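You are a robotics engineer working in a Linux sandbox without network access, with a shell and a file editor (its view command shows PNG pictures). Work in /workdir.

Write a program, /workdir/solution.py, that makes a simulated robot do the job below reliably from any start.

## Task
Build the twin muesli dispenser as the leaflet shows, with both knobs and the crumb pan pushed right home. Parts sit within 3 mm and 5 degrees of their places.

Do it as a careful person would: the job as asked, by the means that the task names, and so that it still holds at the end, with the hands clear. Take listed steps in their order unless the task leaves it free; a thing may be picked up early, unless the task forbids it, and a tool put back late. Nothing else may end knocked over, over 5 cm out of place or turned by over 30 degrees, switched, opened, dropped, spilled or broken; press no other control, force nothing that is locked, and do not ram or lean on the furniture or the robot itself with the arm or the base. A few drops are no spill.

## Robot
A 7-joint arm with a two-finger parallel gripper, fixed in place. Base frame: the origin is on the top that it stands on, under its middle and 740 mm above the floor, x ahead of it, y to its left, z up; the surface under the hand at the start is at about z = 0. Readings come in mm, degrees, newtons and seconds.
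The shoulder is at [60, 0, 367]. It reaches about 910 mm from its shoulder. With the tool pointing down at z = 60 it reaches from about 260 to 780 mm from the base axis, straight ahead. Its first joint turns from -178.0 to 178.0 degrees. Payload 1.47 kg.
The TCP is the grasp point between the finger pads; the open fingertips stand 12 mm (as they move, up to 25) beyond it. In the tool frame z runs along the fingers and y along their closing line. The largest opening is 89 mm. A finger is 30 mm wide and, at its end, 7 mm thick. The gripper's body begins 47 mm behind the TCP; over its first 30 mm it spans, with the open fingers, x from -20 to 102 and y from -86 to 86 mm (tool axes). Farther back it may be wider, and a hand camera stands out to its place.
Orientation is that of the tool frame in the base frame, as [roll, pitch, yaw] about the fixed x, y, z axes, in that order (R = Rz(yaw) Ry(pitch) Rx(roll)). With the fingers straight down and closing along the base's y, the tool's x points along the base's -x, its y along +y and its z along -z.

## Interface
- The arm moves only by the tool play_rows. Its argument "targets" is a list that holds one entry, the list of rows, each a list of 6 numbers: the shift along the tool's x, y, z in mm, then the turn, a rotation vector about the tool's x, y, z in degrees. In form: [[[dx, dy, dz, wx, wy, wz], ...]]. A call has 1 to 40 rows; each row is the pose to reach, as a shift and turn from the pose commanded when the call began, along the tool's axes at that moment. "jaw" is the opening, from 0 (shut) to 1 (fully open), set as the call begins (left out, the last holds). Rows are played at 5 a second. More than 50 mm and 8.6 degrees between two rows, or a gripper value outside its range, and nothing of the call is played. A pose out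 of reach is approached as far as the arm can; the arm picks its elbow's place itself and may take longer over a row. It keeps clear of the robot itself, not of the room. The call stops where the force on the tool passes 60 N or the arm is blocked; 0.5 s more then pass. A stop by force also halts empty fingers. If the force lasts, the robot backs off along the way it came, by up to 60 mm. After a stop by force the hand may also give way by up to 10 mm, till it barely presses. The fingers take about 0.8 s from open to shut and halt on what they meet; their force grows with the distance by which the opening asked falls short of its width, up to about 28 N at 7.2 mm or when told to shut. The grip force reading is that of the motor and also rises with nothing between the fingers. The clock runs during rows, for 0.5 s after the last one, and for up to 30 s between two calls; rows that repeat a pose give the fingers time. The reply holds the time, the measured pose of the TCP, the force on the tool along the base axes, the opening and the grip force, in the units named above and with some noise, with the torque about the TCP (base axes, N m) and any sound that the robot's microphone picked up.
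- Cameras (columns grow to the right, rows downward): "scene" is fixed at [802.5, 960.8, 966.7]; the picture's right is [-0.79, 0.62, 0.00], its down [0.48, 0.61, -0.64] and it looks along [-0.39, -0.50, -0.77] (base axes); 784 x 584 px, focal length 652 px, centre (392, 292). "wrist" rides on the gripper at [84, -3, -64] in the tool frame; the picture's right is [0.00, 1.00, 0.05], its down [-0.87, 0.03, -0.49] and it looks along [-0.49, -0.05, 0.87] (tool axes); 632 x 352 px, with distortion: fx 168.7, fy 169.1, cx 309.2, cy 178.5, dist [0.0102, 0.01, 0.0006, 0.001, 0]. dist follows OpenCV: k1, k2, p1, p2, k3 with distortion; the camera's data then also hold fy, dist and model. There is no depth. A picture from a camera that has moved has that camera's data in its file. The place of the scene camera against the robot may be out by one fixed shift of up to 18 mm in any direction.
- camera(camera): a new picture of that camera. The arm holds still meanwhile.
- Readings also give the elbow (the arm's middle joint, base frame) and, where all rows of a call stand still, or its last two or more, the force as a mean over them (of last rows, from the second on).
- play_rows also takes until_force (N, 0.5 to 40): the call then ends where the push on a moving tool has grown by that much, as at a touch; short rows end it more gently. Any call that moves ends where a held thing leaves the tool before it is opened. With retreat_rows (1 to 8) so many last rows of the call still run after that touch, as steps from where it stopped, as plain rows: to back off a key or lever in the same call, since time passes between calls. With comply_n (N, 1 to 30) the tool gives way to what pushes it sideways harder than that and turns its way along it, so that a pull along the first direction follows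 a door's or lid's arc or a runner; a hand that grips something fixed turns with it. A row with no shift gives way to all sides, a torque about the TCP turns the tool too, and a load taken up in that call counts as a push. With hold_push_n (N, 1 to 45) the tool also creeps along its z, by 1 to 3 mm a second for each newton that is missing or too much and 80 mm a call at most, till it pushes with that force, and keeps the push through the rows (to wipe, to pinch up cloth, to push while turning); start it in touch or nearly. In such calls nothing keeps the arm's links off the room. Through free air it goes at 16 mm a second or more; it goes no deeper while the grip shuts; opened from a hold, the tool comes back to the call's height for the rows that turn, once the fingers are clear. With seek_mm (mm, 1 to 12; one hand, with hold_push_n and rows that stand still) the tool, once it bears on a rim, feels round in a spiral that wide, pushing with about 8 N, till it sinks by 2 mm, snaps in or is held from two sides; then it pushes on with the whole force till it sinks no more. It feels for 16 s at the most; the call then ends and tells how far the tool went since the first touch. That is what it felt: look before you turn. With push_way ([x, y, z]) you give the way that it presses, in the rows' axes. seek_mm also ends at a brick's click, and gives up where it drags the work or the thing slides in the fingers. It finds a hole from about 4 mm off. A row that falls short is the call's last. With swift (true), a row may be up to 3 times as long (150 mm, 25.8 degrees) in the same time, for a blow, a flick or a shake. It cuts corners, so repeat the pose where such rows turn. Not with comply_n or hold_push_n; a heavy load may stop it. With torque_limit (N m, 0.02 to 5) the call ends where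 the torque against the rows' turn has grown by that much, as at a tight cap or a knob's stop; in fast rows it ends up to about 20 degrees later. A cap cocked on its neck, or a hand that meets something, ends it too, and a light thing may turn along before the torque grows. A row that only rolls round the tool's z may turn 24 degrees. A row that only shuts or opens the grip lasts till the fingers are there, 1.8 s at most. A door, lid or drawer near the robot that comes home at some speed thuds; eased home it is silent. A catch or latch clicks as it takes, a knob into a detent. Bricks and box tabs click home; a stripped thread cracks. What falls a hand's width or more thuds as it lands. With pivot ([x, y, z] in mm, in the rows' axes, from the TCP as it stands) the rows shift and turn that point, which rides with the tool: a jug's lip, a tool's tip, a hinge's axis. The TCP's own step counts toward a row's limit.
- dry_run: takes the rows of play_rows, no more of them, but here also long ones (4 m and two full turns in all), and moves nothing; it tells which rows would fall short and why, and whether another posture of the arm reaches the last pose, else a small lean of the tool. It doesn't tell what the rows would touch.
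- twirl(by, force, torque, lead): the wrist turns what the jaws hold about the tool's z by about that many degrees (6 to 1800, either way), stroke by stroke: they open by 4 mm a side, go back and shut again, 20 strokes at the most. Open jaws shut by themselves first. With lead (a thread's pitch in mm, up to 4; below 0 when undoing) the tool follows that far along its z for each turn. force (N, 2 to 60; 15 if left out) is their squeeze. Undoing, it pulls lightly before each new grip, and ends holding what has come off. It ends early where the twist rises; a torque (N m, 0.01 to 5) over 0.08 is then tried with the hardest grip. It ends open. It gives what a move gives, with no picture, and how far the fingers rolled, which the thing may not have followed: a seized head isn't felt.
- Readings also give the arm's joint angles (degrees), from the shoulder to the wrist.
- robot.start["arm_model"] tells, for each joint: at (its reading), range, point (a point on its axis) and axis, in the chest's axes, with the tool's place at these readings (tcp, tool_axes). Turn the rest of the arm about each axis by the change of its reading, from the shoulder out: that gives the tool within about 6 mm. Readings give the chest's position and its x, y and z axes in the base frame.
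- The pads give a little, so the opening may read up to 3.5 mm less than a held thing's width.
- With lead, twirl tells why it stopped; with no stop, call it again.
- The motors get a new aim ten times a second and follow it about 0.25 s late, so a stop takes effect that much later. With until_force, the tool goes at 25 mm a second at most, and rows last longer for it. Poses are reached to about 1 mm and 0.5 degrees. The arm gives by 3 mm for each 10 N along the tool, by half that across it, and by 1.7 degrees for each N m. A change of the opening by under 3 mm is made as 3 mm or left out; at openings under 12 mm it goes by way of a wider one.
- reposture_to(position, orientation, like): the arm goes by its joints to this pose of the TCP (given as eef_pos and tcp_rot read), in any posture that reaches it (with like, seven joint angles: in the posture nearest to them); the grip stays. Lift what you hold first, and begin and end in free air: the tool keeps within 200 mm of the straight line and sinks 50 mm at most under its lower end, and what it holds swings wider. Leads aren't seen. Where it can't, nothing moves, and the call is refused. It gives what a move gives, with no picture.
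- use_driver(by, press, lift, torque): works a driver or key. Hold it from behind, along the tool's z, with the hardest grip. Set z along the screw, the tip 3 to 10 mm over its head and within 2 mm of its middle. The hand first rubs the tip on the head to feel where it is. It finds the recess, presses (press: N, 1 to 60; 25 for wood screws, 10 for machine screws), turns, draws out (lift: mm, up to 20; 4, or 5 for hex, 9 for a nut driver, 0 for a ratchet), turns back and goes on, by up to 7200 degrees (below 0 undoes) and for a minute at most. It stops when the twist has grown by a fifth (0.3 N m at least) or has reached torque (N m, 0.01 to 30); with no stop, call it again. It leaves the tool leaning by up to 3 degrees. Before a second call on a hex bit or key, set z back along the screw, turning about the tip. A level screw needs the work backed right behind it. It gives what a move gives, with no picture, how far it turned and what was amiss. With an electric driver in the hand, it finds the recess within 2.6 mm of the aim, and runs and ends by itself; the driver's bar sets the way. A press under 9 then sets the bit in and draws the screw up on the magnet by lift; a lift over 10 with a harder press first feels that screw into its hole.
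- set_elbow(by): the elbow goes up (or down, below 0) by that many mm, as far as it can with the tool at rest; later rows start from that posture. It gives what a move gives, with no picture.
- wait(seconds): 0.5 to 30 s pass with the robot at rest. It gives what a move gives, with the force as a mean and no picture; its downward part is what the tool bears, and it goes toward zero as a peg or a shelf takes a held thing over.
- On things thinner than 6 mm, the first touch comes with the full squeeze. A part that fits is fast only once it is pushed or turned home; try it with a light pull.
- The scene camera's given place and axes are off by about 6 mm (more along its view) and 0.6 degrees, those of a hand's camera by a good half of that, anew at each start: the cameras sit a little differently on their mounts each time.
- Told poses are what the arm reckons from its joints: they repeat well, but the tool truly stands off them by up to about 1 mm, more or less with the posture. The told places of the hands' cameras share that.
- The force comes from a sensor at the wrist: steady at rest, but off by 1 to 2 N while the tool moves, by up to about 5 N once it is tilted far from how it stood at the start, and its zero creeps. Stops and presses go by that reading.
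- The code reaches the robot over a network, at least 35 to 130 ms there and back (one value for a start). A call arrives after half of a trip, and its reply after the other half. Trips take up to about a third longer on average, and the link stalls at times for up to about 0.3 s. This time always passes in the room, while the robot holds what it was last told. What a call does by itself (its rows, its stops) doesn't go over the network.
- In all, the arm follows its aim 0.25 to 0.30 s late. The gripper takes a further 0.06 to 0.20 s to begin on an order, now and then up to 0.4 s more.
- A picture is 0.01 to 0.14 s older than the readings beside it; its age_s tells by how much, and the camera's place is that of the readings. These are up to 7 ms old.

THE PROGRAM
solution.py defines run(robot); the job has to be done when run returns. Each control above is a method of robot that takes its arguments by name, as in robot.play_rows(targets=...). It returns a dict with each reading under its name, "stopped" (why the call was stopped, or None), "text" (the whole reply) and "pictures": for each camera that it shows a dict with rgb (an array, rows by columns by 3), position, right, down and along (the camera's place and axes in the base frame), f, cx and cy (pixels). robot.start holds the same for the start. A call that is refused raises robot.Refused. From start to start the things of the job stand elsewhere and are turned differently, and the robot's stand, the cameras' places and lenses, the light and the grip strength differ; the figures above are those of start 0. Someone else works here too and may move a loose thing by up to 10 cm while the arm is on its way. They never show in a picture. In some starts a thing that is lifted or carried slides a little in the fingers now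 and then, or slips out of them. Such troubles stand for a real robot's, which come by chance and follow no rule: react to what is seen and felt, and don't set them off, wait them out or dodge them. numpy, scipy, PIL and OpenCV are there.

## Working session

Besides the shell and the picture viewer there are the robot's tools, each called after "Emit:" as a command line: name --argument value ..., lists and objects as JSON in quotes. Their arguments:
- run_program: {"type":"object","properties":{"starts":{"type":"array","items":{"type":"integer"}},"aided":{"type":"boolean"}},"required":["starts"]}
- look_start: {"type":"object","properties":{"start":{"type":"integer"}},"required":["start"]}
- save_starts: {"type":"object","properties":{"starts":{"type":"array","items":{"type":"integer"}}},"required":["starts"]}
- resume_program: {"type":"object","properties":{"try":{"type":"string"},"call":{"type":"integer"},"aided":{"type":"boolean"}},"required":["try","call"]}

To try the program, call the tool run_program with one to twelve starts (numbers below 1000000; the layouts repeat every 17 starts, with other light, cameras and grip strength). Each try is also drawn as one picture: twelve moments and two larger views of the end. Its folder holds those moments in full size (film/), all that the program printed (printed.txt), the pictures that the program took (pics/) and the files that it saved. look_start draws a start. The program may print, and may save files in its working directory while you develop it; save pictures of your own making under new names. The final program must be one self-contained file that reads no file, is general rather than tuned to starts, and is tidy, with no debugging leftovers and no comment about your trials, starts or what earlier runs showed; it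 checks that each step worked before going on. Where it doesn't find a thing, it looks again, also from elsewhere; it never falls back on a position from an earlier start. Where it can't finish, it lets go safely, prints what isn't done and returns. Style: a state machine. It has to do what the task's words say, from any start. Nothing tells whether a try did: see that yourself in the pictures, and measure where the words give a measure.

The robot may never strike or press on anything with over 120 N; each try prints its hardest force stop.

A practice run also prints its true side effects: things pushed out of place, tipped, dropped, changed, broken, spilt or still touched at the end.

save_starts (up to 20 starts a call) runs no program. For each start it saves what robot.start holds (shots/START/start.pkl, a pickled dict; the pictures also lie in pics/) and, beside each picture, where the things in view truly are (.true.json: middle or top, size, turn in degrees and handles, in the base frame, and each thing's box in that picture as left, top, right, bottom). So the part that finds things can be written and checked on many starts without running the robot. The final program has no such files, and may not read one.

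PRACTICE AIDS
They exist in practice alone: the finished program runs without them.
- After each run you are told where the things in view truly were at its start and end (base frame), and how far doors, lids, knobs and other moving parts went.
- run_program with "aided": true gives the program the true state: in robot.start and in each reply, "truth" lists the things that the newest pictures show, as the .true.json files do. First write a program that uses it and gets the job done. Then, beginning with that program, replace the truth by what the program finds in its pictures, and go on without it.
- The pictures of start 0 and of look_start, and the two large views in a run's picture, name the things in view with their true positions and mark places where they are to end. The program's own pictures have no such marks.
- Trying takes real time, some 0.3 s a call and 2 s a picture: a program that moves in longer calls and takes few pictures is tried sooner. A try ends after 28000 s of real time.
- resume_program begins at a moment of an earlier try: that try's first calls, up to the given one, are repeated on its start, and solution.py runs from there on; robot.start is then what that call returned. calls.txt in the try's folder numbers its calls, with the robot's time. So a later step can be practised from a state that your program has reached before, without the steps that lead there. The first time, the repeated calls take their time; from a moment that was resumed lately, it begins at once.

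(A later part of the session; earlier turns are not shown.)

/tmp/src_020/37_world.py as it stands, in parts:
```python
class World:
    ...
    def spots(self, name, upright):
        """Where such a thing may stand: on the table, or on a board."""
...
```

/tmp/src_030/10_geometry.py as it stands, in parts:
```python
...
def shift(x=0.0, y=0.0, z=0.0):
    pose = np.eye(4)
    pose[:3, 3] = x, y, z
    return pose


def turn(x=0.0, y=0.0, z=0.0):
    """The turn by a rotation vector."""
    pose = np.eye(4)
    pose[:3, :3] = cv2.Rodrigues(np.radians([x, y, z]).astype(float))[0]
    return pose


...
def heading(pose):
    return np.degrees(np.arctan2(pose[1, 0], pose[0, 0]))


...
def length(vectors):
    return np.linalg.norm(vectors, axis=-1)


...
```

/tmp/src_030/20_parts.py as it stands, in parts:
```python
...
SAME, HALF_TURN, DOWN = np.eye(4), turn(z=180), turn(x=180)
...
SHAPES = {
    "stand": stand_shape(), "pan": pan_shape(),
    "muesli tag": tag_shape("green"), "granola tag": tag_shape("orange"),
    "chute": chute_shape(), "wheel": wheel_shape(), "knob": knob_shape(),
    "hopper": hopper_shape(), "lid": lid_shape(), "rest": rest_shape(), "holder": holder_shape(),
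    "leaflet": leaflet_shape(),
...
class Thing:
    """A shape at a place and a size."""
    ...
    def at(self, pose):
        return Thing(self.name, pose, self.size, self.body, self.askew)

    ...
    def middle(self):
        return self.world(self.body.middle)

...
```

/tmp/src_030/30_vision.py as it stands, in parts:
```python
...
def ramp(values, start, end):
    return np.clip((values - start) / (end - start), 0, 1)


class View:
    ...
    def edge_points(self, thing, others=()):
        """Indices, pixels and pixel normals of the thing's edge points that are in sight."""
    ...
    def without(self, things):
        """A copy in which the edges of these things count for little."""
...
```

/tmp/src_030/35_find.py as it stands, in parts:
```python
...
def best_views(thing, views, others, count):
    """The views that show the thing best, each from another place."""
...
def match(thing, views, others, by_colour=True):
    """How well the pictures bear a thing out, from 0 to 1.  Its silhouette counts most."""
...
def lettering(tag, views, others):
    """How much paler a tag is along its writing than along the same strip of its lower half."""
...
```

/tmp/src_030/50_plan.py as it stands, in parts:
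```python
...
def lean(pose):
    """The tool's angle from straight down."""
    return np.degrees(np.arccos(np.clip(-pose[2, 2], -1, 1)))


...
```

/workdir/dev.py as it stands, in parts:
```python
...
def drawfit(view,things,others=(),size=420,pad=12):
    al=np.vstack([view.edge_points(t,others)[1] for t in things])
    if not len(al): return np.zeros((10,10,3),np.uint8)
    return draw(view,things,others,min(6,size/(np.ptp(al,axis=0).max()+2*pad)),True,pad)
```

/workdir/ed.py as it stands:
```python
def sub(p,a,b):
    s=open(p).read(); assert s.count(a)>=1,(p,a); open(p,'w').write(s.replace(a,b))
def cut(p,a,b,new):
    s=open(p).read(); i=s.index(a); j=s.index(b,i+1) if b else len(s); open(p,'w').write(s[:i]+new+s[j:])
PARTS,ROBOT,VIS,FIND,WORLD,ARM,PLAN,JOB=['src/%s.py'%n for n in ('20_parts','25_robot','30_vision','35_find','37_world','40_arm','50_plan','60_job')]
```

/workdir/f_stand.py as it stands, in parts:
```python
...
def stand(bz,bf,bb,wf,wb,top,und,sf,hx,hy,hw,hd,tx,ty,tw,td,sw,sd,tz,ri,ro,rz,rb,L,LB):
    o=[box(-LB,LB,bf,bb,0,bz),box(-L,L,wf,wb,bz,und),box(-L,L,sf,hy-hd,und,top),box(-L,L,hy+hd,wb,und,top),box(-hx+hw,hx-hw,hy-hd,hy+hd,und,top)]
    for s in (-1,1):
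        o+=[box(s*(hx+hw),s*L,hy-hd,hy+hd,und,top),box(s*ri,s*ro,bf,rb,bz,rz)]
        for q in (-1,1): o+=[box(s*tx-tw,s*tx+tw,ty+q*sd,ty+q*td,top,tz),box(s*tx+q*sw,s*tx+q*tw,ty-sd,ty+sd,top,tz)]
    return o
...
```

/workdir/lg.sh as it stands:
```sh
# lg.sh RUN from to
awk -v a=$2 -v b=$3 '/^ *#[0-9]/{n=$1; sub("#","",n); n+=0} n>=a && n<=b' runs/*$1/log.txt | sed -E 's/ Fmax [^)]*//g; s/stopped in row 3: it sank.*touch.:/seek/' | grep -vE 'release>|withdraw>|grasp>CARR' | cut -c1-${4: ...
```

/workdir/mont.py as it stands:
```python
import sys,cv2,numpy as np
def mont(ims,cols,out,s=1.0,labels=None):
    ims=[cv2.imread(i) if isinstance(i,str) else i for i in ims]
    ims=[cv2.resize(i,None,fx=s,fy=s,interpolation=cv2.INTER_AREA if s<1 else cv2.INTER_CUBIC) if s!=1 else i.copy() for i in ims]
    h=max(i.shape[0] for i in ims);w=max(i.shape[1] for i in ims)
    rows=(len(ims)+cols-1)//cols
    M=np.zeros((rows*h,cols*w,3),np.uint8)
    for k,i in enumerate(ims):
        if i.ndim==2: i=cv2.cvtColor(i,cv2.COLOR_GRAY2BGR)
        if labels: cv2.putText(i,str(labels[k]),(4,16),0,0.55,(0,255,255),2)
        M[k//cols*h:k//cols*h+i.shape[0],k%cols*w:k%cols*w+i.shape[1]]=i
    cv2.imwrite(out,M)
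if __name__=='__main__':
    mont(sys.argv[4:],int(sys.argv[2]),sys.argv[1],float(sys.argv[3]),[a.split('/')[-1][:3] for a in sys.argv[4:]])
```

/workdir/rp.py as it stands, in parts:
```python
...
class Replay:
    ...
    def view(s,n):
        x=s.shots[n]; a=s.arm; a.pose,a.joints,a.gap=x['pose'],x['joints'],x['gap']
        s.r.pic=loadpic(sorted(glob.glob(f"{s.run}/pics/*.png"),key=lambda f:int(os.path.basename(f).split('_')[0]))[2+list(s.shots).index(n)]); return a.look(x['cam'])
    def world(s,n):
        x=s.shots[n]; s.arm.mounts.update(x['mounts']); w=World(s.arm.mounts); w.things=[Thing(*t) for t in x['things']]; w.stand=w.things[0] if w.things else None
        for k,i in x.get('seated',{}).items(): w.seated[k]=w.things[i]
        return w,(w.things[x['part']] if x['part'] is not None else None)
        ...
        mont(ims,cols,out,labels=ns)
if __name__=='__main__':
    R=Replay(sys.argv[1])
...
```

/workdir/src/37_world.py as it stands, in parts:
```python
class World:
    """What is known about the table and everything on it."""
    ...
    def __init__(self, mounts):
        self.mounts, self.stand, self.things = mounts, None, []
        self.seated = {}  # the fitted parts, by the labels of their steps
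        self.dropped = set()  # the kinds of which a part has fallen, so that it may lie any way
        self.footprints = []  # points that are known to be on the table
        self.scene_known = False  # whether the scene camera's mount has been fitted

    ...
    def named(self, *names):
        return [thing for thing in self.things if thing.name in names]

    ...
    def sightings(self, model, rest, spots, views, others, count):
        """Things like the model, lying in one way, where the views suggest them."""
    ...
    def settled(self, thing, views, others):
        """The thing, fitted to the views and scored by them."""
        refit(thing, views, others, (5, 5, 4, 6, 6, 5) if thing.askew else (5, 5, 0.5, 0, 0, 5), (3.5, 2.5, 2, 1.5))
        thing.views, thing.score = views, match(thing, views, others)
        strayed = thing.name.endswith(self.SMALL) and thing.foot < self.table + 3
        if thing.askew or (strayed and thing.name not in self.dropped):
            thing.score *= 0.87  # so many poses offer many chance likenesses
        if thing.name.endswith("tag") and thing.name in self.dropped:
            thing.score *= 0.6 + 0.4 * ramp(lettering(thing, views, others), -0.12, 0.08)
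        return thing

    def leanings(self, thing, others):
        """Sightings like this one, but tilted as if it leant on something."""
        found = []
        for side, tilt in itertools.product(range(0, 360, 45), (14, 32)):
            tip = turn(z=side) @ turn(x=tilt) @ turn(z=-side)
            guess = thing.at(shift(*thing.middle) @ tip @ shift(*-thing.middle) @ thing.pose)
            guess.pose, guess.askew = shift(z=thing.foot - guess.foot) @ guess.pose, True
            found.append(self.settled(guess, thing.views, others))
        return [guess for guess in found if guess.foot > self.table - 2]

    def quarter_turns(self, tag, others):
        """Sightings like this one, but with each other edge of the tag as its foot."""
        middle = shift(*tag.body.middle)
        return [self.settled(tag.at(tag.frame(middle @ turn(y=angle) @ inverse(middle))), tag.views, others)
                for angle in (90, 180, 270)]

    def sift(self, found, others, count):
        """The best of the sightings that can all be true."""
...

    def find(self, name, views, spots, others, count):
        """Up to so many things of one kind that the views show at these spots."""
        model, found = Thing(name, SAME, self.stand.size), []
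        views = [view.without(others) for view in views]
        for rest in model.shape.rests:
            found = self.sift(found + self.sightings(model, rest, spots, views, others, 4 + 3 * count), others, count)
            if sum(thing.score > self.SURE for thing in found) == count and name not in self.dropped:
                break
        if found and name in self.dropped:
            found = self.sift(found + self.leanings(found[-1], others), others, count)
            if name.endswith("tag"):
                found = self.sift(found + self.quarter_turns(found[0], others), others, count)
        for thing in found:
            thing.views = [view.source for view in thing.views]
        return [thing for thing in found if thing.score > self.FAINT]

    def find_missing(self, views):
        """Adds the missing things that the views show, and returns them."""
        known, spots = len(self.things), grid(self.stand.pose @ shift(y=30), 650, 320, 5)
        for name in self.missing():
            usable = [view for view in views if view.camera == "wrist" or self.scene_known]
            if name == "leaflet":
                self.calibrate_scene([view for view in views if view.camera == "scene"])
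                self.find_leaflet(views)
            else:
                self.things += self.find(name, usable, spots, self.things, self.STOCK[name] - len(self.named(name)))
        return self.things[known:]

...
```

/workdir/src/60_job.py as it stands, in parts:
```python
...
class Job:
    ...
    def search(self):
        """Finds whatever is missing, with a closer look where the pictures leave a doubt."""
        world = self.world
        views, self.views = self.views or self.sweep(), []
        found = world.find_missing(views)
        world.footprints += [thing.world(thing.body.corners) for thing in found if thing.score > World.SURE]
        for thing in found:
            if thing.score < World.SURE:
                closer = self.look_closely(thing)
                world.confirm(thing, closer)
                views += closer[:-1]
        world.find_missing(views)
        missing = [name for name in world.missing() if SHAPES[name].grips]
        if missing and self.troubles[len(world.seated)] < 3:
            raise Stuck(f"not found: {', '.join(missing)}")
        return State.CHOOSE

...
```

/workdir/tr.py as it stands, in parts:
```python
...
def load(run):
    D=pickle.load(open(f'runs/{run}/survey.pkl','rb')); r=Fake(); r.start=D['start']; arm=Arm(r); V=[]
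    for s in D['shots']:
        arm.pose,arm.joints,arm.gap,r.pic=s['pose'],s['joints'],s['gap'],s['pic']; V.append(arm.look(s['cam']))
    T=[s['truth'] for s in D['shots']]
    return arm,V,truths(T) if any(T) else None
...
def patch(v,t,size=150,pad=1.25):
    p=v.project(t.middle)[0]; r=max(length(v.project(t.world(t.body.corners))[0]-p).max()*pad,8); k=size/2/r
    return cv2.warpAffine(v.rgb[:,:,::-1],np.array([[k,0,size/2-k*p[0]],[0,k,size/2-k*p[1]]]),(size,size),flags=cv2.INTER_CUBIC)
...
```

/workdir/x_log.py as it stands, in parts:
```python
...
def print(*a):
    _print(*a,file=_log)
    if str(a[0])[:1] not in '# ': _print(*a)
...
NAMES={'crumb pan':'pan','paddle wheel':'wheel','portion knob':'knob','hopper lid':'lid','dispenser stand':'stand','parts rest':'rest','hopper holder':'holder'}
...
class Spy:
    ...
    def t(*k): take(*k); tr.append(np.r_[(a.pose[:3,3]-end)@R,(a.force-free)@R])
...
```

Emit:
run_program --starts '[51,54,55,57]' --aided true

```text
start 51: the program ran to its end; ended at 843 s after 549 calls; force stops 0; side effects: none; picture: runs/034_start51/film.png
truly, at the start (base frame, mm): crumb pan middle [487.0, 317.0, 18.0], turned 94.0 degrees; muesli tag middle [508.0, 535.0, 29.0], turned -99.0 degrees; chute middle [187.0, 66.0, 48.0], turned 81.0 degrees; paddle wheel middle [311.0, 96.0, 20.0], turned 88.0 degrees; portion knob middle [404.0, -4.0, 22.0], turned -13.0 degrees; hopper middle [279.0, -138.0, 76.0], turned 178.0 degrees; hopper lid middle [491.0, 124.0, 16.0], turned -84.0 degrees; granola tag middle [454.0, -48.0, 29.0], turned 166.0 degrees; chute middle [152.0, 374.0, 48.0], turned -112.0 degrees; paddle wheel middle [370.0, 565.0, 20.0], turned 113.0 degrees; portion knob middle [471.0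, 473.0, 22.0], turned 86.0 degrees; hopper middle [364.0, 784.0, 76.0], turned 178.0 degrees; hopper lid middle [526.0, 645.0, 16.0], turned 0.0 degrees; parts rest middle [442.0, -15.0, 11.0], turned -13.0 degrees; hopper holder middle [291.0, -22.0, 11.0], turned 82.0 degrees; dispenser stand middle [300.0, 313.0, 70.0], turned 84.0 degrees
truly, at the end (base frame, mm): crumb pan middle [295.0, 315.0, 28.0], turned 84.0 degrees; muesli tag middle [309.0, 180.0, 151.0], turned -96.0 degrees; chute middle [148.0, 164.0, 28.0], turned 100.0 degrees; paddle wheel middle [26.0, 386.0, 20.0], turned -134.0 degrees; portion knob middle [404.0, -4.0, 22.0], turned -13.0 degrees; hopper middle [279.0, -138.0, 76.0], turned 178.0 degrees; hopper lid middle [491.0, 124.0, 16.0], turned -84.0 degrees; granola tag middle [339.0, 440.0, 151.0], turned 83.0 degrees; chute middle [282.0, 246.0, 151.0], turned -96.0 degrees; paddle wheel middle [370.0, 565.0, 20.0], turned 113.0 degrees; portion knob middle [471.0, 473.0, 22.0], turned 86.0 degrees; hopper middle [364.0, 784.0, 76.0], turned 178.0 degrees; hopper lid middle [501.0, 309.0, 16.0], turned 1.0 degrees; dispenser stand middle [300.0, 313.0, 70.0], turned 84.0 degrees; leaflet middle [52.0, 719.0, 133.0], turned 82.0 degrees; hopper holder middle [307.0, 656.0, 11.0], turned 60.0 degrees
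CARRY: the held thing left the tool; the commanded pose is now the measured one
DROP right chute
GRASP: dropped
Not fitted: right chute, left wheel, right wheel, left knob, right knob, left hopper, right hopper, left lid, right lid
END right chute[-138,0.1,-0.2;0,0] left wheel[111,269,43;-39,0] right wheel[189,-51,-138;29,0] left knob[-234,-135,-136;83,0] right knob[109,-147,-136;2,0] left hopper[-381,-40,-185;-86,0] right hopper[406,-20,-185;-86,0] left lid[88,-210,-330;-83,0] right lid[-51,-210,-330;-83,0] mem 910

start 54: the program ran to its end; ended at 226 s after 112 calls; force stops 0; side effects: none; picture: runs/034_start54/film.png
truly, at the start (base frame, mm): crumb pan middle [421.0, 220.0, 8.0], turned -73.0 degrees; muesli tag middle [401.0, 502.0, 19.0], turned -81.0 degrees; chute middle [201.0, -33.0, 37.0], turned 56.0 degrees; paddle wheel middle [324.0, -42.0, 11.0], turned 99.0 degrees; portion knob middle [528.0, -169.0, 12.0], turned -156.0 degrees; hopper middle [321.0, -186.0, 74.0], turned 132.0 degrees; hopper lid middle [498.0, 23.0, 7.0], turned -52.0 degrees; granola tag middle [470.0, -191.0, 19.0], turned 38.0 degrees; chute middle [71.0, 462.0, 37.0], turned -64.0 degrees; paddle wheel middle [367.0, 370.0, 11.0], turned 98.0 degrees; portion knob middle [409.0, 447.0, 12.0], turned 109.0 degrees; hopper middle [87.0, 658.0, 65.0], turned -44.0 degrees; hopper lid middle [320.0, 661.0, 7.0], turned 156.0 degrees; dispenser stand middle [252.0, 207.0, 59.0], turned 102.0 degrees; hopper holder middle [321.0, -186.0, 2.0], turned 132.0 degrees
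truly, at the end (base frame, mm): crumb pan middle [374.0, 203.0, 19.0], turned -79.0 degrees; muesli tag middle [401.0, 502.0, 19.0], turned -81.0 degrees; chute middle [201.0, -33.0, 37.0], turned 56.0 degrees; paddle wheel middle [324.0, -42.0, 11.0], turned 99.0 degrees; portion knob middle [528.0, -169.0, 12.0], turned -156.0 degrees; hopper middle [321.0, -186.0, 74.0], turned 132.0 degrees; hopper lid middle [498.0, 23.0, 7.0], turned -52.0 degrees; granola tag middle [470.0, -191.0, 19.0], turned 38.0 degrees; chute middle [71.0, 462.0, 37.0], turned -64.0 degrees; paddle wheel middle [367.0, 370.0, 11.0], turned 98.0 degrees; portion knob middle [409.0, 447.0, 12.0], turned 109.0 degrees; hopper middle [87.0, 658.0, 65.0], turned -44.0 degrees; hopper lid middle [320.0, 661.0, 7.0], turned 156.0 degrees; dispenser stand middle [252.0, 207.0, 59.0], turned 102.0 degrees; hopper holder middle [321.0, -186.0, 2.0], turned 132.0 degrees; parts rest middle [399.0, 484.0, 2.0], turned 109.0 degrees
DROP crumb pan
GRASP: dropped
Not fitted: crumb pan, muesli tag, granola tag, left chute, right chute, left wheel, right wheel, left knob, right knob, left hopper, right hopper, left lid, right lid
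END crumb pan[-29,-124,0.2;-1,7] muesli tag[386,-182,-119;-3,0] granola tag[-562,-108,-119;-64,0] left chute[-157,89,-101;-46,0] right chute[219,115,-101;14,0] left wheel[-191,-29,-134;-3,0] right wheel[68,-156,-134;-4,0] left knob[271,-198,-133;7,0] right knob[135,-198,-133;7,0] left hopper[-331,3,-171;30,0] right hopper[407,59,-180;34,0] left lid[-163,-213,-321;26,0] right lid[-298,-213,-321;26,0] mem 1029

start 55: the program ran to its end; ended at 1620 s after 1083 calls; force stops 0; side effects: none; picture: runs/034_start55/film.png
truly, at the start (base frame, mm): crumb pan middle [451.0, 376.0, 10.0], turned 75.0 degrees; muesli tag middle [495.0, 582.0, 20.0], turned 71.0 degrees; chute middle [119.0, 417.0, 38.0], turned 114.0 degrees; paddle wheel middle [217.0, 175.0, 12.0], turned 90.0 degrees; portion knob middle [443.0, 130.0, 14.0], turned 78.0 degrees; hopper middle [393.0, 45.0, 34.0], turned -77.0 degrees; hopper lid middle [344.0, -135.0, 9.0], turned 50.0 degrees; granola tag middle [477.0, 185.0, 20.0], turned 76.0 degrees; chute middle [279.0, 588.0, 38.0], turned 144.0 degrees; paddle wheel middle [365.0, 577.0, 12.0], turned 77.0 degrees; portion knob middle [468.0, 537.0, 14.0], turned 61.0 degrees; hopper middle [184.0, 693.0, 64.0], turned 178.0 degrees; hopper lid middle [490.0, 696.0, 9.0], turned 12.0 degrees; parts rest middle [453.0, 166.0, 4.0], turned 78.0 degrees; hopper holder middle [215.0, 9.0, 4.0], turned 84.0 degrees
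truly, at the end (base frame, mm): crumb pan middle [266.0, 384.0, 20.0], turned 86.0 degrees; muesli tag middle [283.0, 262.0, 133.0], turned -94.0 degrees; chute middle [256.0, 321.0, 133.0], turned -94.0 degrees; paddle wheel middle [255.0, 321.0, 140.0], turned -94.0 degrees; portion knob middle [270.0, 319.0, 140.0], turned 86.0 degrees; hopper middle [467.0, 44.0, 36.0], turned -58.0 degrees; hopper lid middle [344.0, -135.0, 9.0], turned 50.0 degrees; granola tag middle [302.0, 504.0, 133.0], turned 86.0 degrees; chute middle [266.0, 449.0, 133.0], turned -94.0 degrees; paddle wheel middle [264.0, 448.0, 140.0], turned 86.0 degrees; portion knob middle [280.0, 447.0, 140.0], turned 86.0 degrees; hopper middle [204.0, 617.0, 36.0], turned -159.0 degrees; hopper lid middle [491.0, 690.0, 9.0], turned 13.0 degrees; parts rest middle [453.0, 168.0, 4.0], turned 77.0 degrees; hopper holder middle [215.0, 9.0, 4.0], turned 84.0 degrees
GRASP: stopped in row 6: the held thing left the tool; the commanded pose is now the measured one
DROP muesli tag
GRASP: dropped
CARRY: the stand or the part has shifted
DROP left chute
GRASP: dropped
DROP right hopper
GRASP: dropped
DROP left hopper
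GRASP: dropped
LOWER: the hopper does not go in
LOWER: the hopper does not go in
CARRY: the arm fell short
RECOVER: the arm fell short
CARRY: the arm fell short
RECOVER: the arm fell short
CARRY: the arm fell short
RECOVER: the arm fell short
CARRY: the arm fell short
Not fitted: left hopper, right hopper, left lid, right lid
END mem 963

start 57: the program ran to its end; ended at 906 s after 580 calls; force stops 0; side effects: mu wheel a on the floor; picture: runs/034_start57/film.png
truly, at the start (base frame, mm): crumb pan middle [479.0, 184.0, 18.0], turned 90.0 degrees; muesli tag middle [527.0, -10.0, 29.0], turned -98.0 degrees; chute middle [209.0, -14.0, 49.0], turned 88.0 degrees; paddle wheel middle [337.0, -40.0, 20.0], turned 64.0 degrees; portion knob middle [477.0, -73.0, 22.0], turned 81.0 degrees; hopper middle [234.0, -163.0, 78.0], turned -60.0 degrees; hopper lid middle [468.0, 448.0, 16.0], turned -95.0 degrees; granola tag middle [451.0, -227.0, 29.0], turned -134.0 degrees; chute middle [136.0, 340.0, 49.0], turned -9.0 degrees; paddle wheel middle [347.0, 434.0, 20.0], turned 90.0 degrees; portion knob middle [381.0, -290.0, 22.0], turned 135.0 degrees; hopper middle [323.0, 690.0, 78.0], turned -76.0 degrees; hopper lid middle [465.0, 641.0, 16.0], turned 174.0 degrees; dispenser stand middle [297.0, 198.0, 72.0], turned 84.0 degrees
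truly, at the end (base frame, mm): crumb pan middle [292.0, 199.0, 28.0], turned 84.0 degrees; muesli tag middle [309.0, 58.0, 157.0], turned -96.0 degrees; chute middle [280.0, 126.0, 157.0], turned 84.0 degrees; portion knob middle [477.0, -73.0, 22.0], turned 81.0 degrees; hopper middle [234.0, -163.0, 78.0], turned -60.0 degrees; hopper lid middle [468.0, 448.0, 16.0], turned -95.0 degrees; granola tag middle [337.0, 332.0, 157.0], turned -96.0 degrees; chute middle [294.0, 272.0, 157.0], turned -96.0 degrees; paddle wheel middle [280.0, 125.0, 165.0], turned -96.0 degrees; portion knob middle [380.0, -290.0, 22.0], turned 135.0 degrees; hopper middle [323.0, 690.0, 78.0], turned -76.0 degrees; hopper lid middle [465.0, 641.0, 16.0], turned 174.0 degrees; dispenser stand middle [297.0, 198.0, 72.0], turned 84.0 degrees; parts rest middle [485.0, -32.0, 11.0], turned 81.0 degrees; hopper holder middle [142.0, -173.0, 11.0], turned 119.0 degrees
APPROACH: something has been moved
DROP left chute
GRASP: dropped
APPROACH: something has been moved
DROP left wheel
GRASP: dropped
SEARCH: not found: wheel
Not fitted: right wheel, left knob, right knob, left hopper, right hopper, left lid, right lid
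END right wheel[-147,-0.9,0.8;0,0] left knob[-179,-201,-142;-3,0] right knob[-325,-201,-142;-3,0] left hopper[-293,17,-194;36,0] right hopper[419,12,-194;20,0] left lid[338,-156,-345;1,0] right lid[193,-156,-345;1,0] mem 855
```

```bash
cd /workdir; sh lg.sh 034_start51 0 9999 200 | grep -E "choose|search|held thing|DROP" | tail -22; sh lg.sh 034_start54 0 9999 200 | tail -8; sh lg.sh 034_start55 0 9999 220 | sed -n '/DROP right hopper/,$p' | head -40
```

```text
#56 search>CHOO hopper:1mm|50 muesli tag:2mm|43 granola tag:2mm|46 missing []  cpu96
#56 choose>APPR == crumb pan cost 6 w4 lean 0,0 
#123 choose>APPR == park lid cost 25 w22 lean 30,30  cpu8
#166 choose>APPR == muesli tag cost 1 w4 lean 0,0 
#232 choose>APPR == granola tag cost 2 w4 lean 0,0 
    #249 reposture_to the held thing left the tool; the commanded pose is now the measured o {'heard': 'thud, thud'} F [0.1, 1.5, -0.6]
CARRY: the held thing left the tool; the commanded pose is now the measured one
#284 search>CHOO wheel:1mm|46 hopper:2mm|46 hopper:1mm|48 granola tag:4mm|37 missing []  cpu18
#284 choose>APPR == park granola tag cost 106 w46 lean 30,30  cpu41
#330 choose>APPR == granola tag cost 138 w51 lean 30,60 
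#399 choose>APPR == left chute cost 2 w57 lean 0,0 
#446 choose>APPR == right chute cost 36 w57 lean 30,30 
DROP right chute
#499 search>CHOO wheel:1mm|44 hopper:2mm|48 knob:2mm|47 hopper:1mm|47 missing []  cpu34
#499 choose>APPR == park wheel cost 35 w57 lean 15,15  cpu77
#547 choose>FINI   cpu59
DROP crumb pan
GRASP: dropped
#77 recover>SEAR  
#110 search>CHOO wheel:1mm|47 wheel:1mm|49 knob:1mm|48 muesli tag:1mm|39 granola tag:0mm|42 hopper:0mm|46 hopper:1mm|49 pan:106mm|45 missing []  cpu29
#110 choose>FINI  
Not fitted: crumb pan, muesli tag, granola tag, left chute, right chute, left wheel, right wheel, left knob, right knob, left hopper, right hopper, left lid, right lid
#111 finish>DONE  
END crumb pan[-29,-124,0.2;-1,7] muesli tag[386,-182,-119;-3,0] granola tag[-562,-108,-119;-64,0] left chute[-157,89,-101;-46,0] right chute[219,115,-101;14,0] left wheel[-191,-29,-134;-3,0] right whe
DROP right hopper
GRASP: dropped
#936 recover>SEAR  
#967 search>CHOO wheel:2mm|49 hopper:2mm|39 chute:1mm|48 hopper:1mm|44 missing []  cpu69
#967 choose>APPR == left hopper cost 60 w3 lean 60,30 
#982 approach>GRAS  hopp[-0.2,0.1,0.1|31] hopp[0.1,0.2,0|40] hopp[-0.2,0.3,0|41] cpu10
DROP left hopper
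GRASP: dropped
#989 recover>CARR  
#996 carry>LOWE  held[0,0.1,0.1|14] stand[-0.4,0.3,-0.1|67] held[5,8.5,1|19] stand[0,0.2,-0.1|66] stand[-1.4,-0.3,-0.2|63]
#1017 lower>None  creep(None)
LOWER: the hopper does not go in
#1020 recover>CARR  
#1026 carry>LOWE  held[-0.1,-0.2,-0.6|14] stand[1.3,0.2,0.3|68] held[4.7,8.2,0.5|19] stand[0,0,-0.1|67] stand[-1.1,-0.3,-0.2|61]
#1049 lower>None  creep(None)
LOWER: the hopper does not go in
#1052 recover>CARR  
#1057 carry>None  held[0.1,-0.1,0.3|12] stand[1.3,0.3,0.2|67]
CARRY: the arm fell short
#1059 recover>None  
RECOVER: the arm fell short
#1060 recover>CARR  
#1064 carry>None  held[-0.1,0.1,0.4|11] stand[0,0.1,0|69]
CARRY: the arm fell short
#1066 recover>None  
RECOVER: the arm fell short
#1067 recover>CARR  
#1071 carry>None  held[0.1,-0.1,0.1|13] stand[0,0,0|69]
CARRY: the arm fell short
#1073 recover>None  
RECOVER: the arm fell short
#1074 recover>CARR  
#1078 carry>None  held[0.6,-0.3,-0.3|14] stand[0,0,0|70]
CARRY: the arm fell short
    #1079 play_rows stopped in row 2: the force on the tool changed by as much as was aske  F [0.1, -0.2, -1.4]
Not fitted: left hopper, right hopper, left lid, right lid
#1082 finish>DONE  
END mem 963
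```

View /workdir/runs/034_start51/film.png

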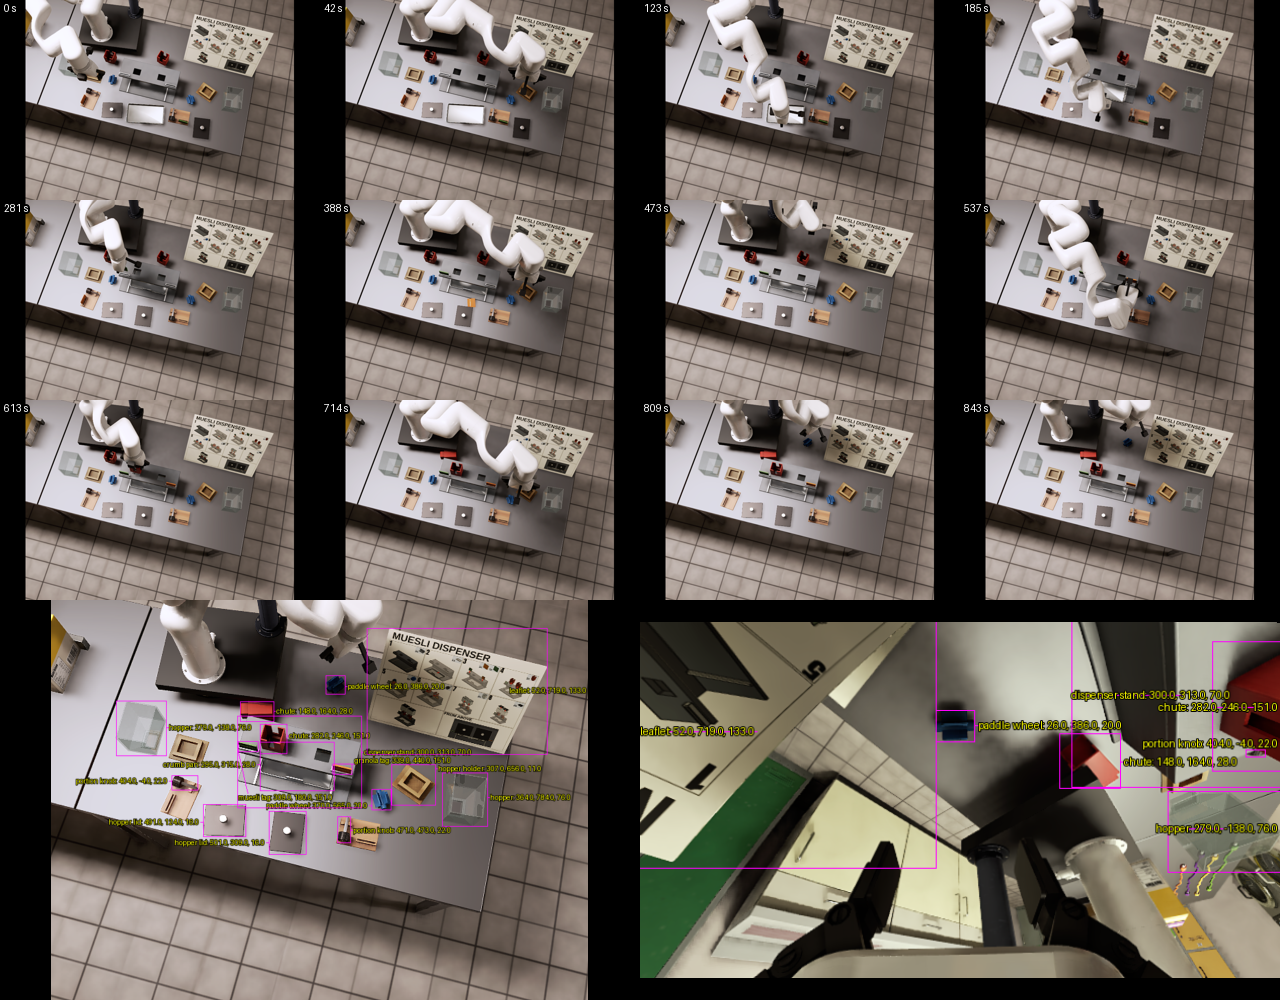

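```bash
cd /workdir; export OMP_NUM_THREADS=1 OPENBLAS_NUM_THREADS=1; python3 - <<'E'
import pickle,glob
L=pickle.load(open('runs/034_start55/log.pkl','rb'))
print([(x['n'],x['gap']) for x in L['shots'] if x['n']>975 and x['cam']=='wrist'])
import collections
G=collections.defaultdict(list)
for f in sorted(glob.glob('runs/0[23]*/log.pkl')):
    L=pickle.load(open(f,'rb'))
    for x in L['shots']:
        if x['state']=='push' or x['state']=='carry' and x['gap']<9: G[x['state']+' '+str(x['step']).split()[-1]].append(x['gap'])
for k,v in G.items(): print(k,min(v),sorted(v)[len(v)//2],max(v))
E
python3 rp.py 034_start55 -991 -992 -995 -996
```

```text
[(976, 22.6), (982, 22.6), (992, 2.7), (995, 2.7), (1022, 2.7), (1025, 2.7), (1055, 2.7), (1062, 2.7), (1069, 2.7), (1076, 2.7)]
carry pan 3.5 4.0 4.5
push pan 0.0 0.0 0.0
carry tag 3.5 4.0 4.5
push knob 0.0 0.0 0.0
carry hopper 2.7 2.9 3.2
carry chute 2.7 2.8 3.2
carry None 2.7 2.7 2.7Traceback (most recent call last):
  File "/workdir/rp.py", line 22, in <module>
    if len(sys.argv)>2: R.show([abs(int(a)) for a in sys.argv[2:]],over=int(sys.argv[2])>0)
                        ~~~~~~^^^^^^^^^^^^^^^^^^^^^^^^^^^^^^^^^^^^^^^^^^^^^^^^^^^^^^^^^^^^^
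  File "/workdir/rp.py", line 18, in show
    w,p=s.world(n); v=s.view(n); ims.append(draw(v,w.things if over else [],w.things,k))
        ~~~~~~~^^^
  File "/workdir/rp.py", line 10, in world
    x=s.shots[n]; s.arm.mounts.update(x['mounts']); w=World(s.arm.mounts); w.things=[Thing(*t) for t in x['things']]; w.stand=w.things[0] if w.things else None
      ~~~~~~~^^^
KeyError: 991
```

View /workdir/v/a.png

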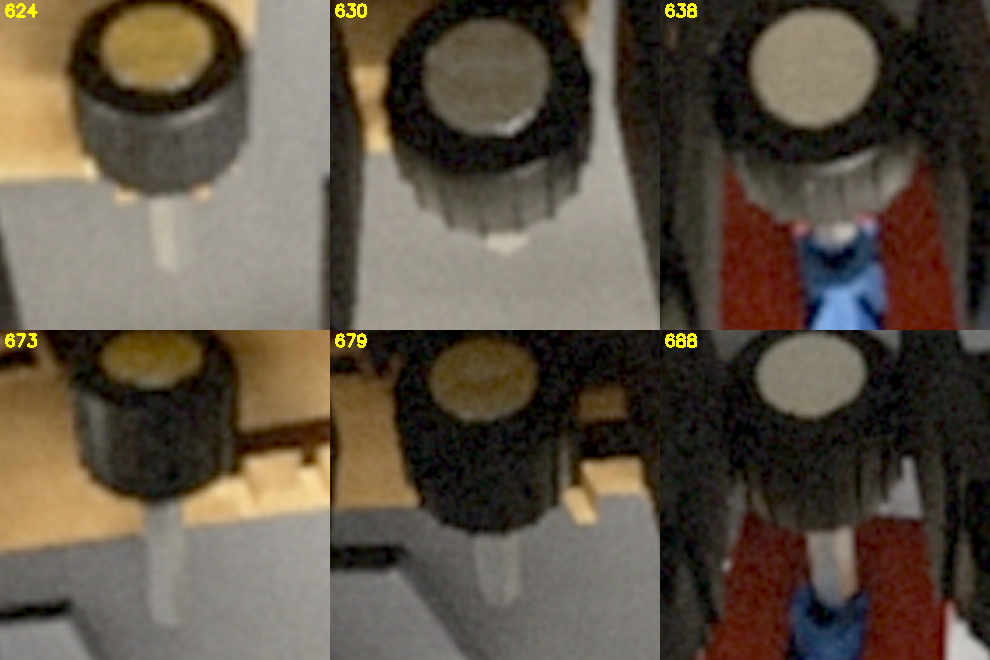

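```bash
cd /workdir; for f in $(grep -l "left the tool\|has slipped" runs/*/printed.txt runs/*/log.txt | xargs -n1 dirname | uniq); do g=$f/log.txt; [ -f $g ] || g=$f/printed.txt; echo -n "$f: "; awk '/== /{l=$0; sub(/.*== /,"",l); sub(/ cost.*/,"",l)} /grasp/{k++} /left the tool|has slipped/ && !/^ /{printf "[%d %s %s] ",k,l,$1}' $g; echo; done; ls -d runs/0[1-3]*/ | wc -l; ls runs/*/log.txt | cut -c6-8 | uniq -c | tr '\n' ' '
```

```text
runs/014_start2: [1 crumb pan INSERT:] 
runs/024_start37: [3 granola tag GRASP:] 
runs/030_start56: [2 muesli tag GRASP:] 
runs/031_start66: [2 crumb pan CARRY:] 
runs/034_start51: [4 granola tag CARRY:] 
runs/034_start55: [2 park lid GRASP:] 
runs/024_start37: [3 granola tag GRASP:] 
runs/030_start56: [2 muesli tag GRASP:] 
runs/031_start66: [2 crumb pan CARRY:] 
runs/034_start51: [4 granola tag CARRY:] 
runs/034_start55: [2 park lid GRASP:] 
76
      4 020      12 021       3 022       6 024       6 026       6 030       4 031       1 032       1 033       4 034 
```

```bash
cd /workdir; export OMP_NUM_THREADS=1 OPENBLAS_NUM_THREADS=1; cat > t_refind.py <<'E'
"""t_refind.py RUN N name : repeat the search that ended at call N"""
from rp import *
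def setup(run,N,name):
    R=Replay(run); ns=[n for n in R.shots if n<=N]; k=len(ns)
    while R.shots[ns[k-1]]['state']=='search': k-=1
    ns=ns[k:]; w,_=R.world(ns[0]); w.scene_known=True; w.dropped={name}
    sweep=[n for n in ns if len(R.shots[n]['things'])==len(w.things)]
    T=[t for n in ns for t in R.shots[n]['truth'] or [] if NAMES.get(t['name'],t['name'])==name and all(length(o.middle-t['centre'])>8 for o in w.named(name))]
    return R,w,[R.view(n) for n in sweep[:13]],T[0] if T else None
if __name__=='__main__':
    name=sys.argv[3]; R,w,V,T=setup(sys.argv[1],int(sys.argv[2]),name); print(T); f=w.find_missing(V); print([(t.name,t.middle,round(t.score,2),t.askew) for t in f],np.round(w.log,2))
    p=Thing(name,shift(*T['centre']-SHAPES[name].body.middle)); B=best_views(p,V,w.things,6); mont([patch(v,p,300,1.3) for v in B],3,'v/a.png')
E
python3 t_refind.py 034_start54 110 pan
```

```text
{'name': 'crumb pan', 'centre': [374.0, 203.0, 19.0], 'size': [210.0, 110.0, 36.0], 'yaw': -79.0, 'tilt': 7, 'foot_top_z': [-10.0, 48.0]}
[('pan', array([269.48, 184.53,  16.97]), np.float64(0.48), False)] [0.48]
```

View /workdir/v/a.png

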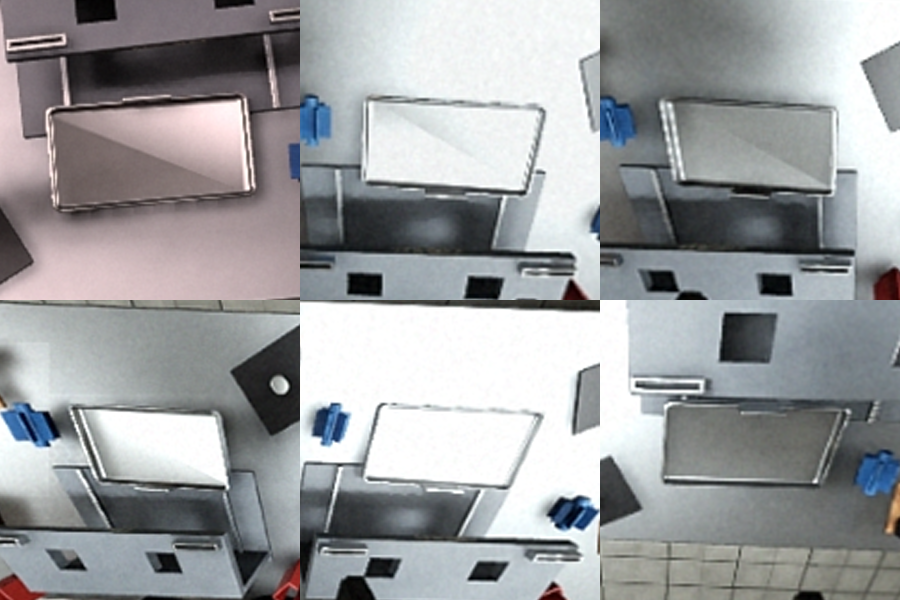

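```bash
cd /workdir; export OMP_NUM_THREADS=1 OPENBLAS_NUM_THREADS=1; cat > /tmp/e.py <<'E'
from ed import *
sub(WORLD,'''        self.footprints = []''','''        self.past = []  # the first pictures of the table, less the things that were on it
        self.footprints = []''')
sub(WORLD,'''        if thing.name.endswith("tag") and thing.name in self.dropped:
            thing.score *= 0.6 + 0.4 * ramp(lettering(thing, views, others), -0.12, 0.08)
''','''        if thing.name in self.dropped:  # what showed at that place before the fall is something else
            thing.score -= max(0, match(thing, best_views(thing, self.past, others, 4), others) - self.FAINT)
            if thing.name.endswith("tag"):
                thing.score *= 0.6 + 0.4 * ramp(lettering(thing, views, others), -0.12, 0.08)
''')
cut(WORLD,'    def leanings(','    def quarter_turns(','''    def leanings(self, thing, others):
        """Sightings like this one, but tilted as if it leant on something."""
        found = []
        for side, tilt in itertools.product(range(0, 360, 45), (7, 18) if thing.name == "pan" else (14, 32)):
            tip = turn(z=heading(thing.pose) + side) @ turn(x=tilt) @ turn(z=-heading(thing.pose) - side)
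            guess = thing.at(shift(*thing.middle) @ tip @ shift(*-thing.middle) @ thing.pose)
            guess.pose, guess.askew = shift(z=thing.foot - guess.foot) @ guess.pose, True
            found.append(self.settled(guess, thing.views, others))
        return [guess for guess in found if guess.foot > self.table - 2]

''')
cut(WORLD,'    def find(self','    def find_missing(','''    def find(self, name, views, spots, others, count):
        """Up to so many things of one kind that the views show at these spots."""
        model, found, spare = Thing(name, SAME, self.stand.size), [], 2 * (name in self.dropped)
        views = [view.without(others) for view in views]
        for rest in model.shape.rests:
            found += self.sightings(model, rest, spots, views, others, 4 + 3 * count)
            found = self.sift(found, others, count + spare)
            if sum(thing.score > self.SURE for thing in found) == count and not spare:
                break
        if found and spare:
            found = self.sift(sum((self.leanings(thing, others) for thing in found), found), others, count)
            if name.endswith("tag"):
                found = self.sift(found + self.quarter_turns(found[0], others), others, count)
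        for thing in found:
            thing.views = [view.source for view in thing.views]
        return [thing for thing in found if thing.score > self.FAINT]

''')
sub(JOB,'''        world.find_missing(views)
        missing''','''        world.find_missing(views)
        world.past = world.past or [view.without(world.things) for view in views]
        missing''')
sub('t_refind.py',"    sweep=[","    w0,_=R.world(next(n for n,x in R.shots.items() if x['state']=='approach')); w.past=[R.view(n).without(w0.things) for n,x in R.shots.items() if x['state']=='survey']\n    sweep=[")
E
PYTHONPATH=. python3 /tmp/e.py; cat dev.py | head -20; time python3 t_refind.py 034_start54 110 pan
```

```text
import glob,pickle,json,os,sys,time,types
import numpy as np, cv2
from mont import mont
np.set_printoptions(precision=2,suppress=True,linewidth=200)
def source(): return '\n\n'.join(open(f).read() for f in sorted(glob.glob('/workdir/src/*.py')))
for _f in sorted(glob.glob('/workdir/src/*.py')): exec(compile(open(_f).read(),_f,'exec'),globals())
def loadpic(png):
    d={k:(np.array(v) if isinstance(v,list) else v) for k,v in json.load(open(png[:-4]+'.json')).items()}
    d['rgb']=cv2.imread(png)[:,:,::-1].copy(); return d
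def draw(view,things,others=(),s=2,crop=None,pad=25,col=(0,255,255)):
    im=cv2.resize(view.rgb[:,:,::-1],None,fx=s,fy=s,interpolation=cv2.INTER_CUBIC); al=[]
    for t in things:
        _,px,n=view.edge_points(t,others); al.append(px)
        for p in ((px+.5)*s-.5).round().astype(int): im[p[1]:p[1]+1+(s>2.5),p[0]:p[0]+1+(s>2.5)]=col
    al=np.vstack(al) if al else []
    if crop and len(al):
        lo=np.maximum(al.min(0)-pad,0); hi=al.max(0)+pad
        im=im[int(lo[1]*s):int(hi[1]*s),int(lo[0]*s):int(hi[0]*s)]
    return im
def drawfit(view,things,others=(),size=420,pad=12):
{'name': 'crumb pan', 'centre': [374.0, 203.0, 19.0], 'size': [210.0, 110.0, 36.0], 'yaw': -79.0, 'tilt': 7, 'foot_top_z': [-10.0, 48.0]}
[('pan', array([269.48, 184.53,  16.97]), np.float64(0.48), False)] [0.48 0.36 0.35]
real	0m41.356s
user	0m39.202s
sys	0m1.117s
```

```bash
cd /workdir; export OMP_NUM_THREADS=1 OPENBLAS_NUM_THREADS=1; cat > t3.py <<'E'
from t_refind import *
R,w,V,T=setup('034_start54',110,'pan')
_s=World.sift
def sift(s,f,o,c):
    r=_s(s,f,o,c); print([(t.middle.round(),round(heading(t.pose)),round(lean(t.pose@DOWN)),round(t.score,2),len(t.views),round(match(t,best_views(t,s.past,o,4),o),2),[len(v.edge_points(t,o)[0]) for v in t.views]) for t in r]); return r
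World.sift=sift
f=w.find_missing(V)
p=Thing('pan',shift(*T['centre'])@turn(z=-79)@turn(x=-7)@shift(*-SHAPES['pan'].body.middle*w.stand.size),w.stand.size,askew=True)
o=w.things[:-1]; B=best_views(p,[v.without(o) for v in V],o,6); w.settled(p,B,o); print(p.middle,p.score)
mont([drawfit(v,f,o,300) for v in f[0].views],3,'v/a.png')
E
python3 t3.py
```

```text
[(array([269., 185.,  17.]), 100, 0, np.float64(0.48), 6, np.float64(0.13), [316, 338, 316, 328, 264, 306]), (array([474., 263.,   9.]), 101, 0, np.float64(0.36), 6, np.float64(0.19), [408, 369, 423, 399, 401, 426]), (array([190., 860.,   8.]), 7, 0, np.float64(0.34), 6, np.float64(0.26), [431, 431, 427, 434, 346, 256])]
[(array([269., 185.,  17.]), 100, 0, np.float64(0.48), 6, np.float64(0.13), [316, 338, 316, 328, 264, 306])]
[374.23 203.32  19.93] 0.5233525332782848
```

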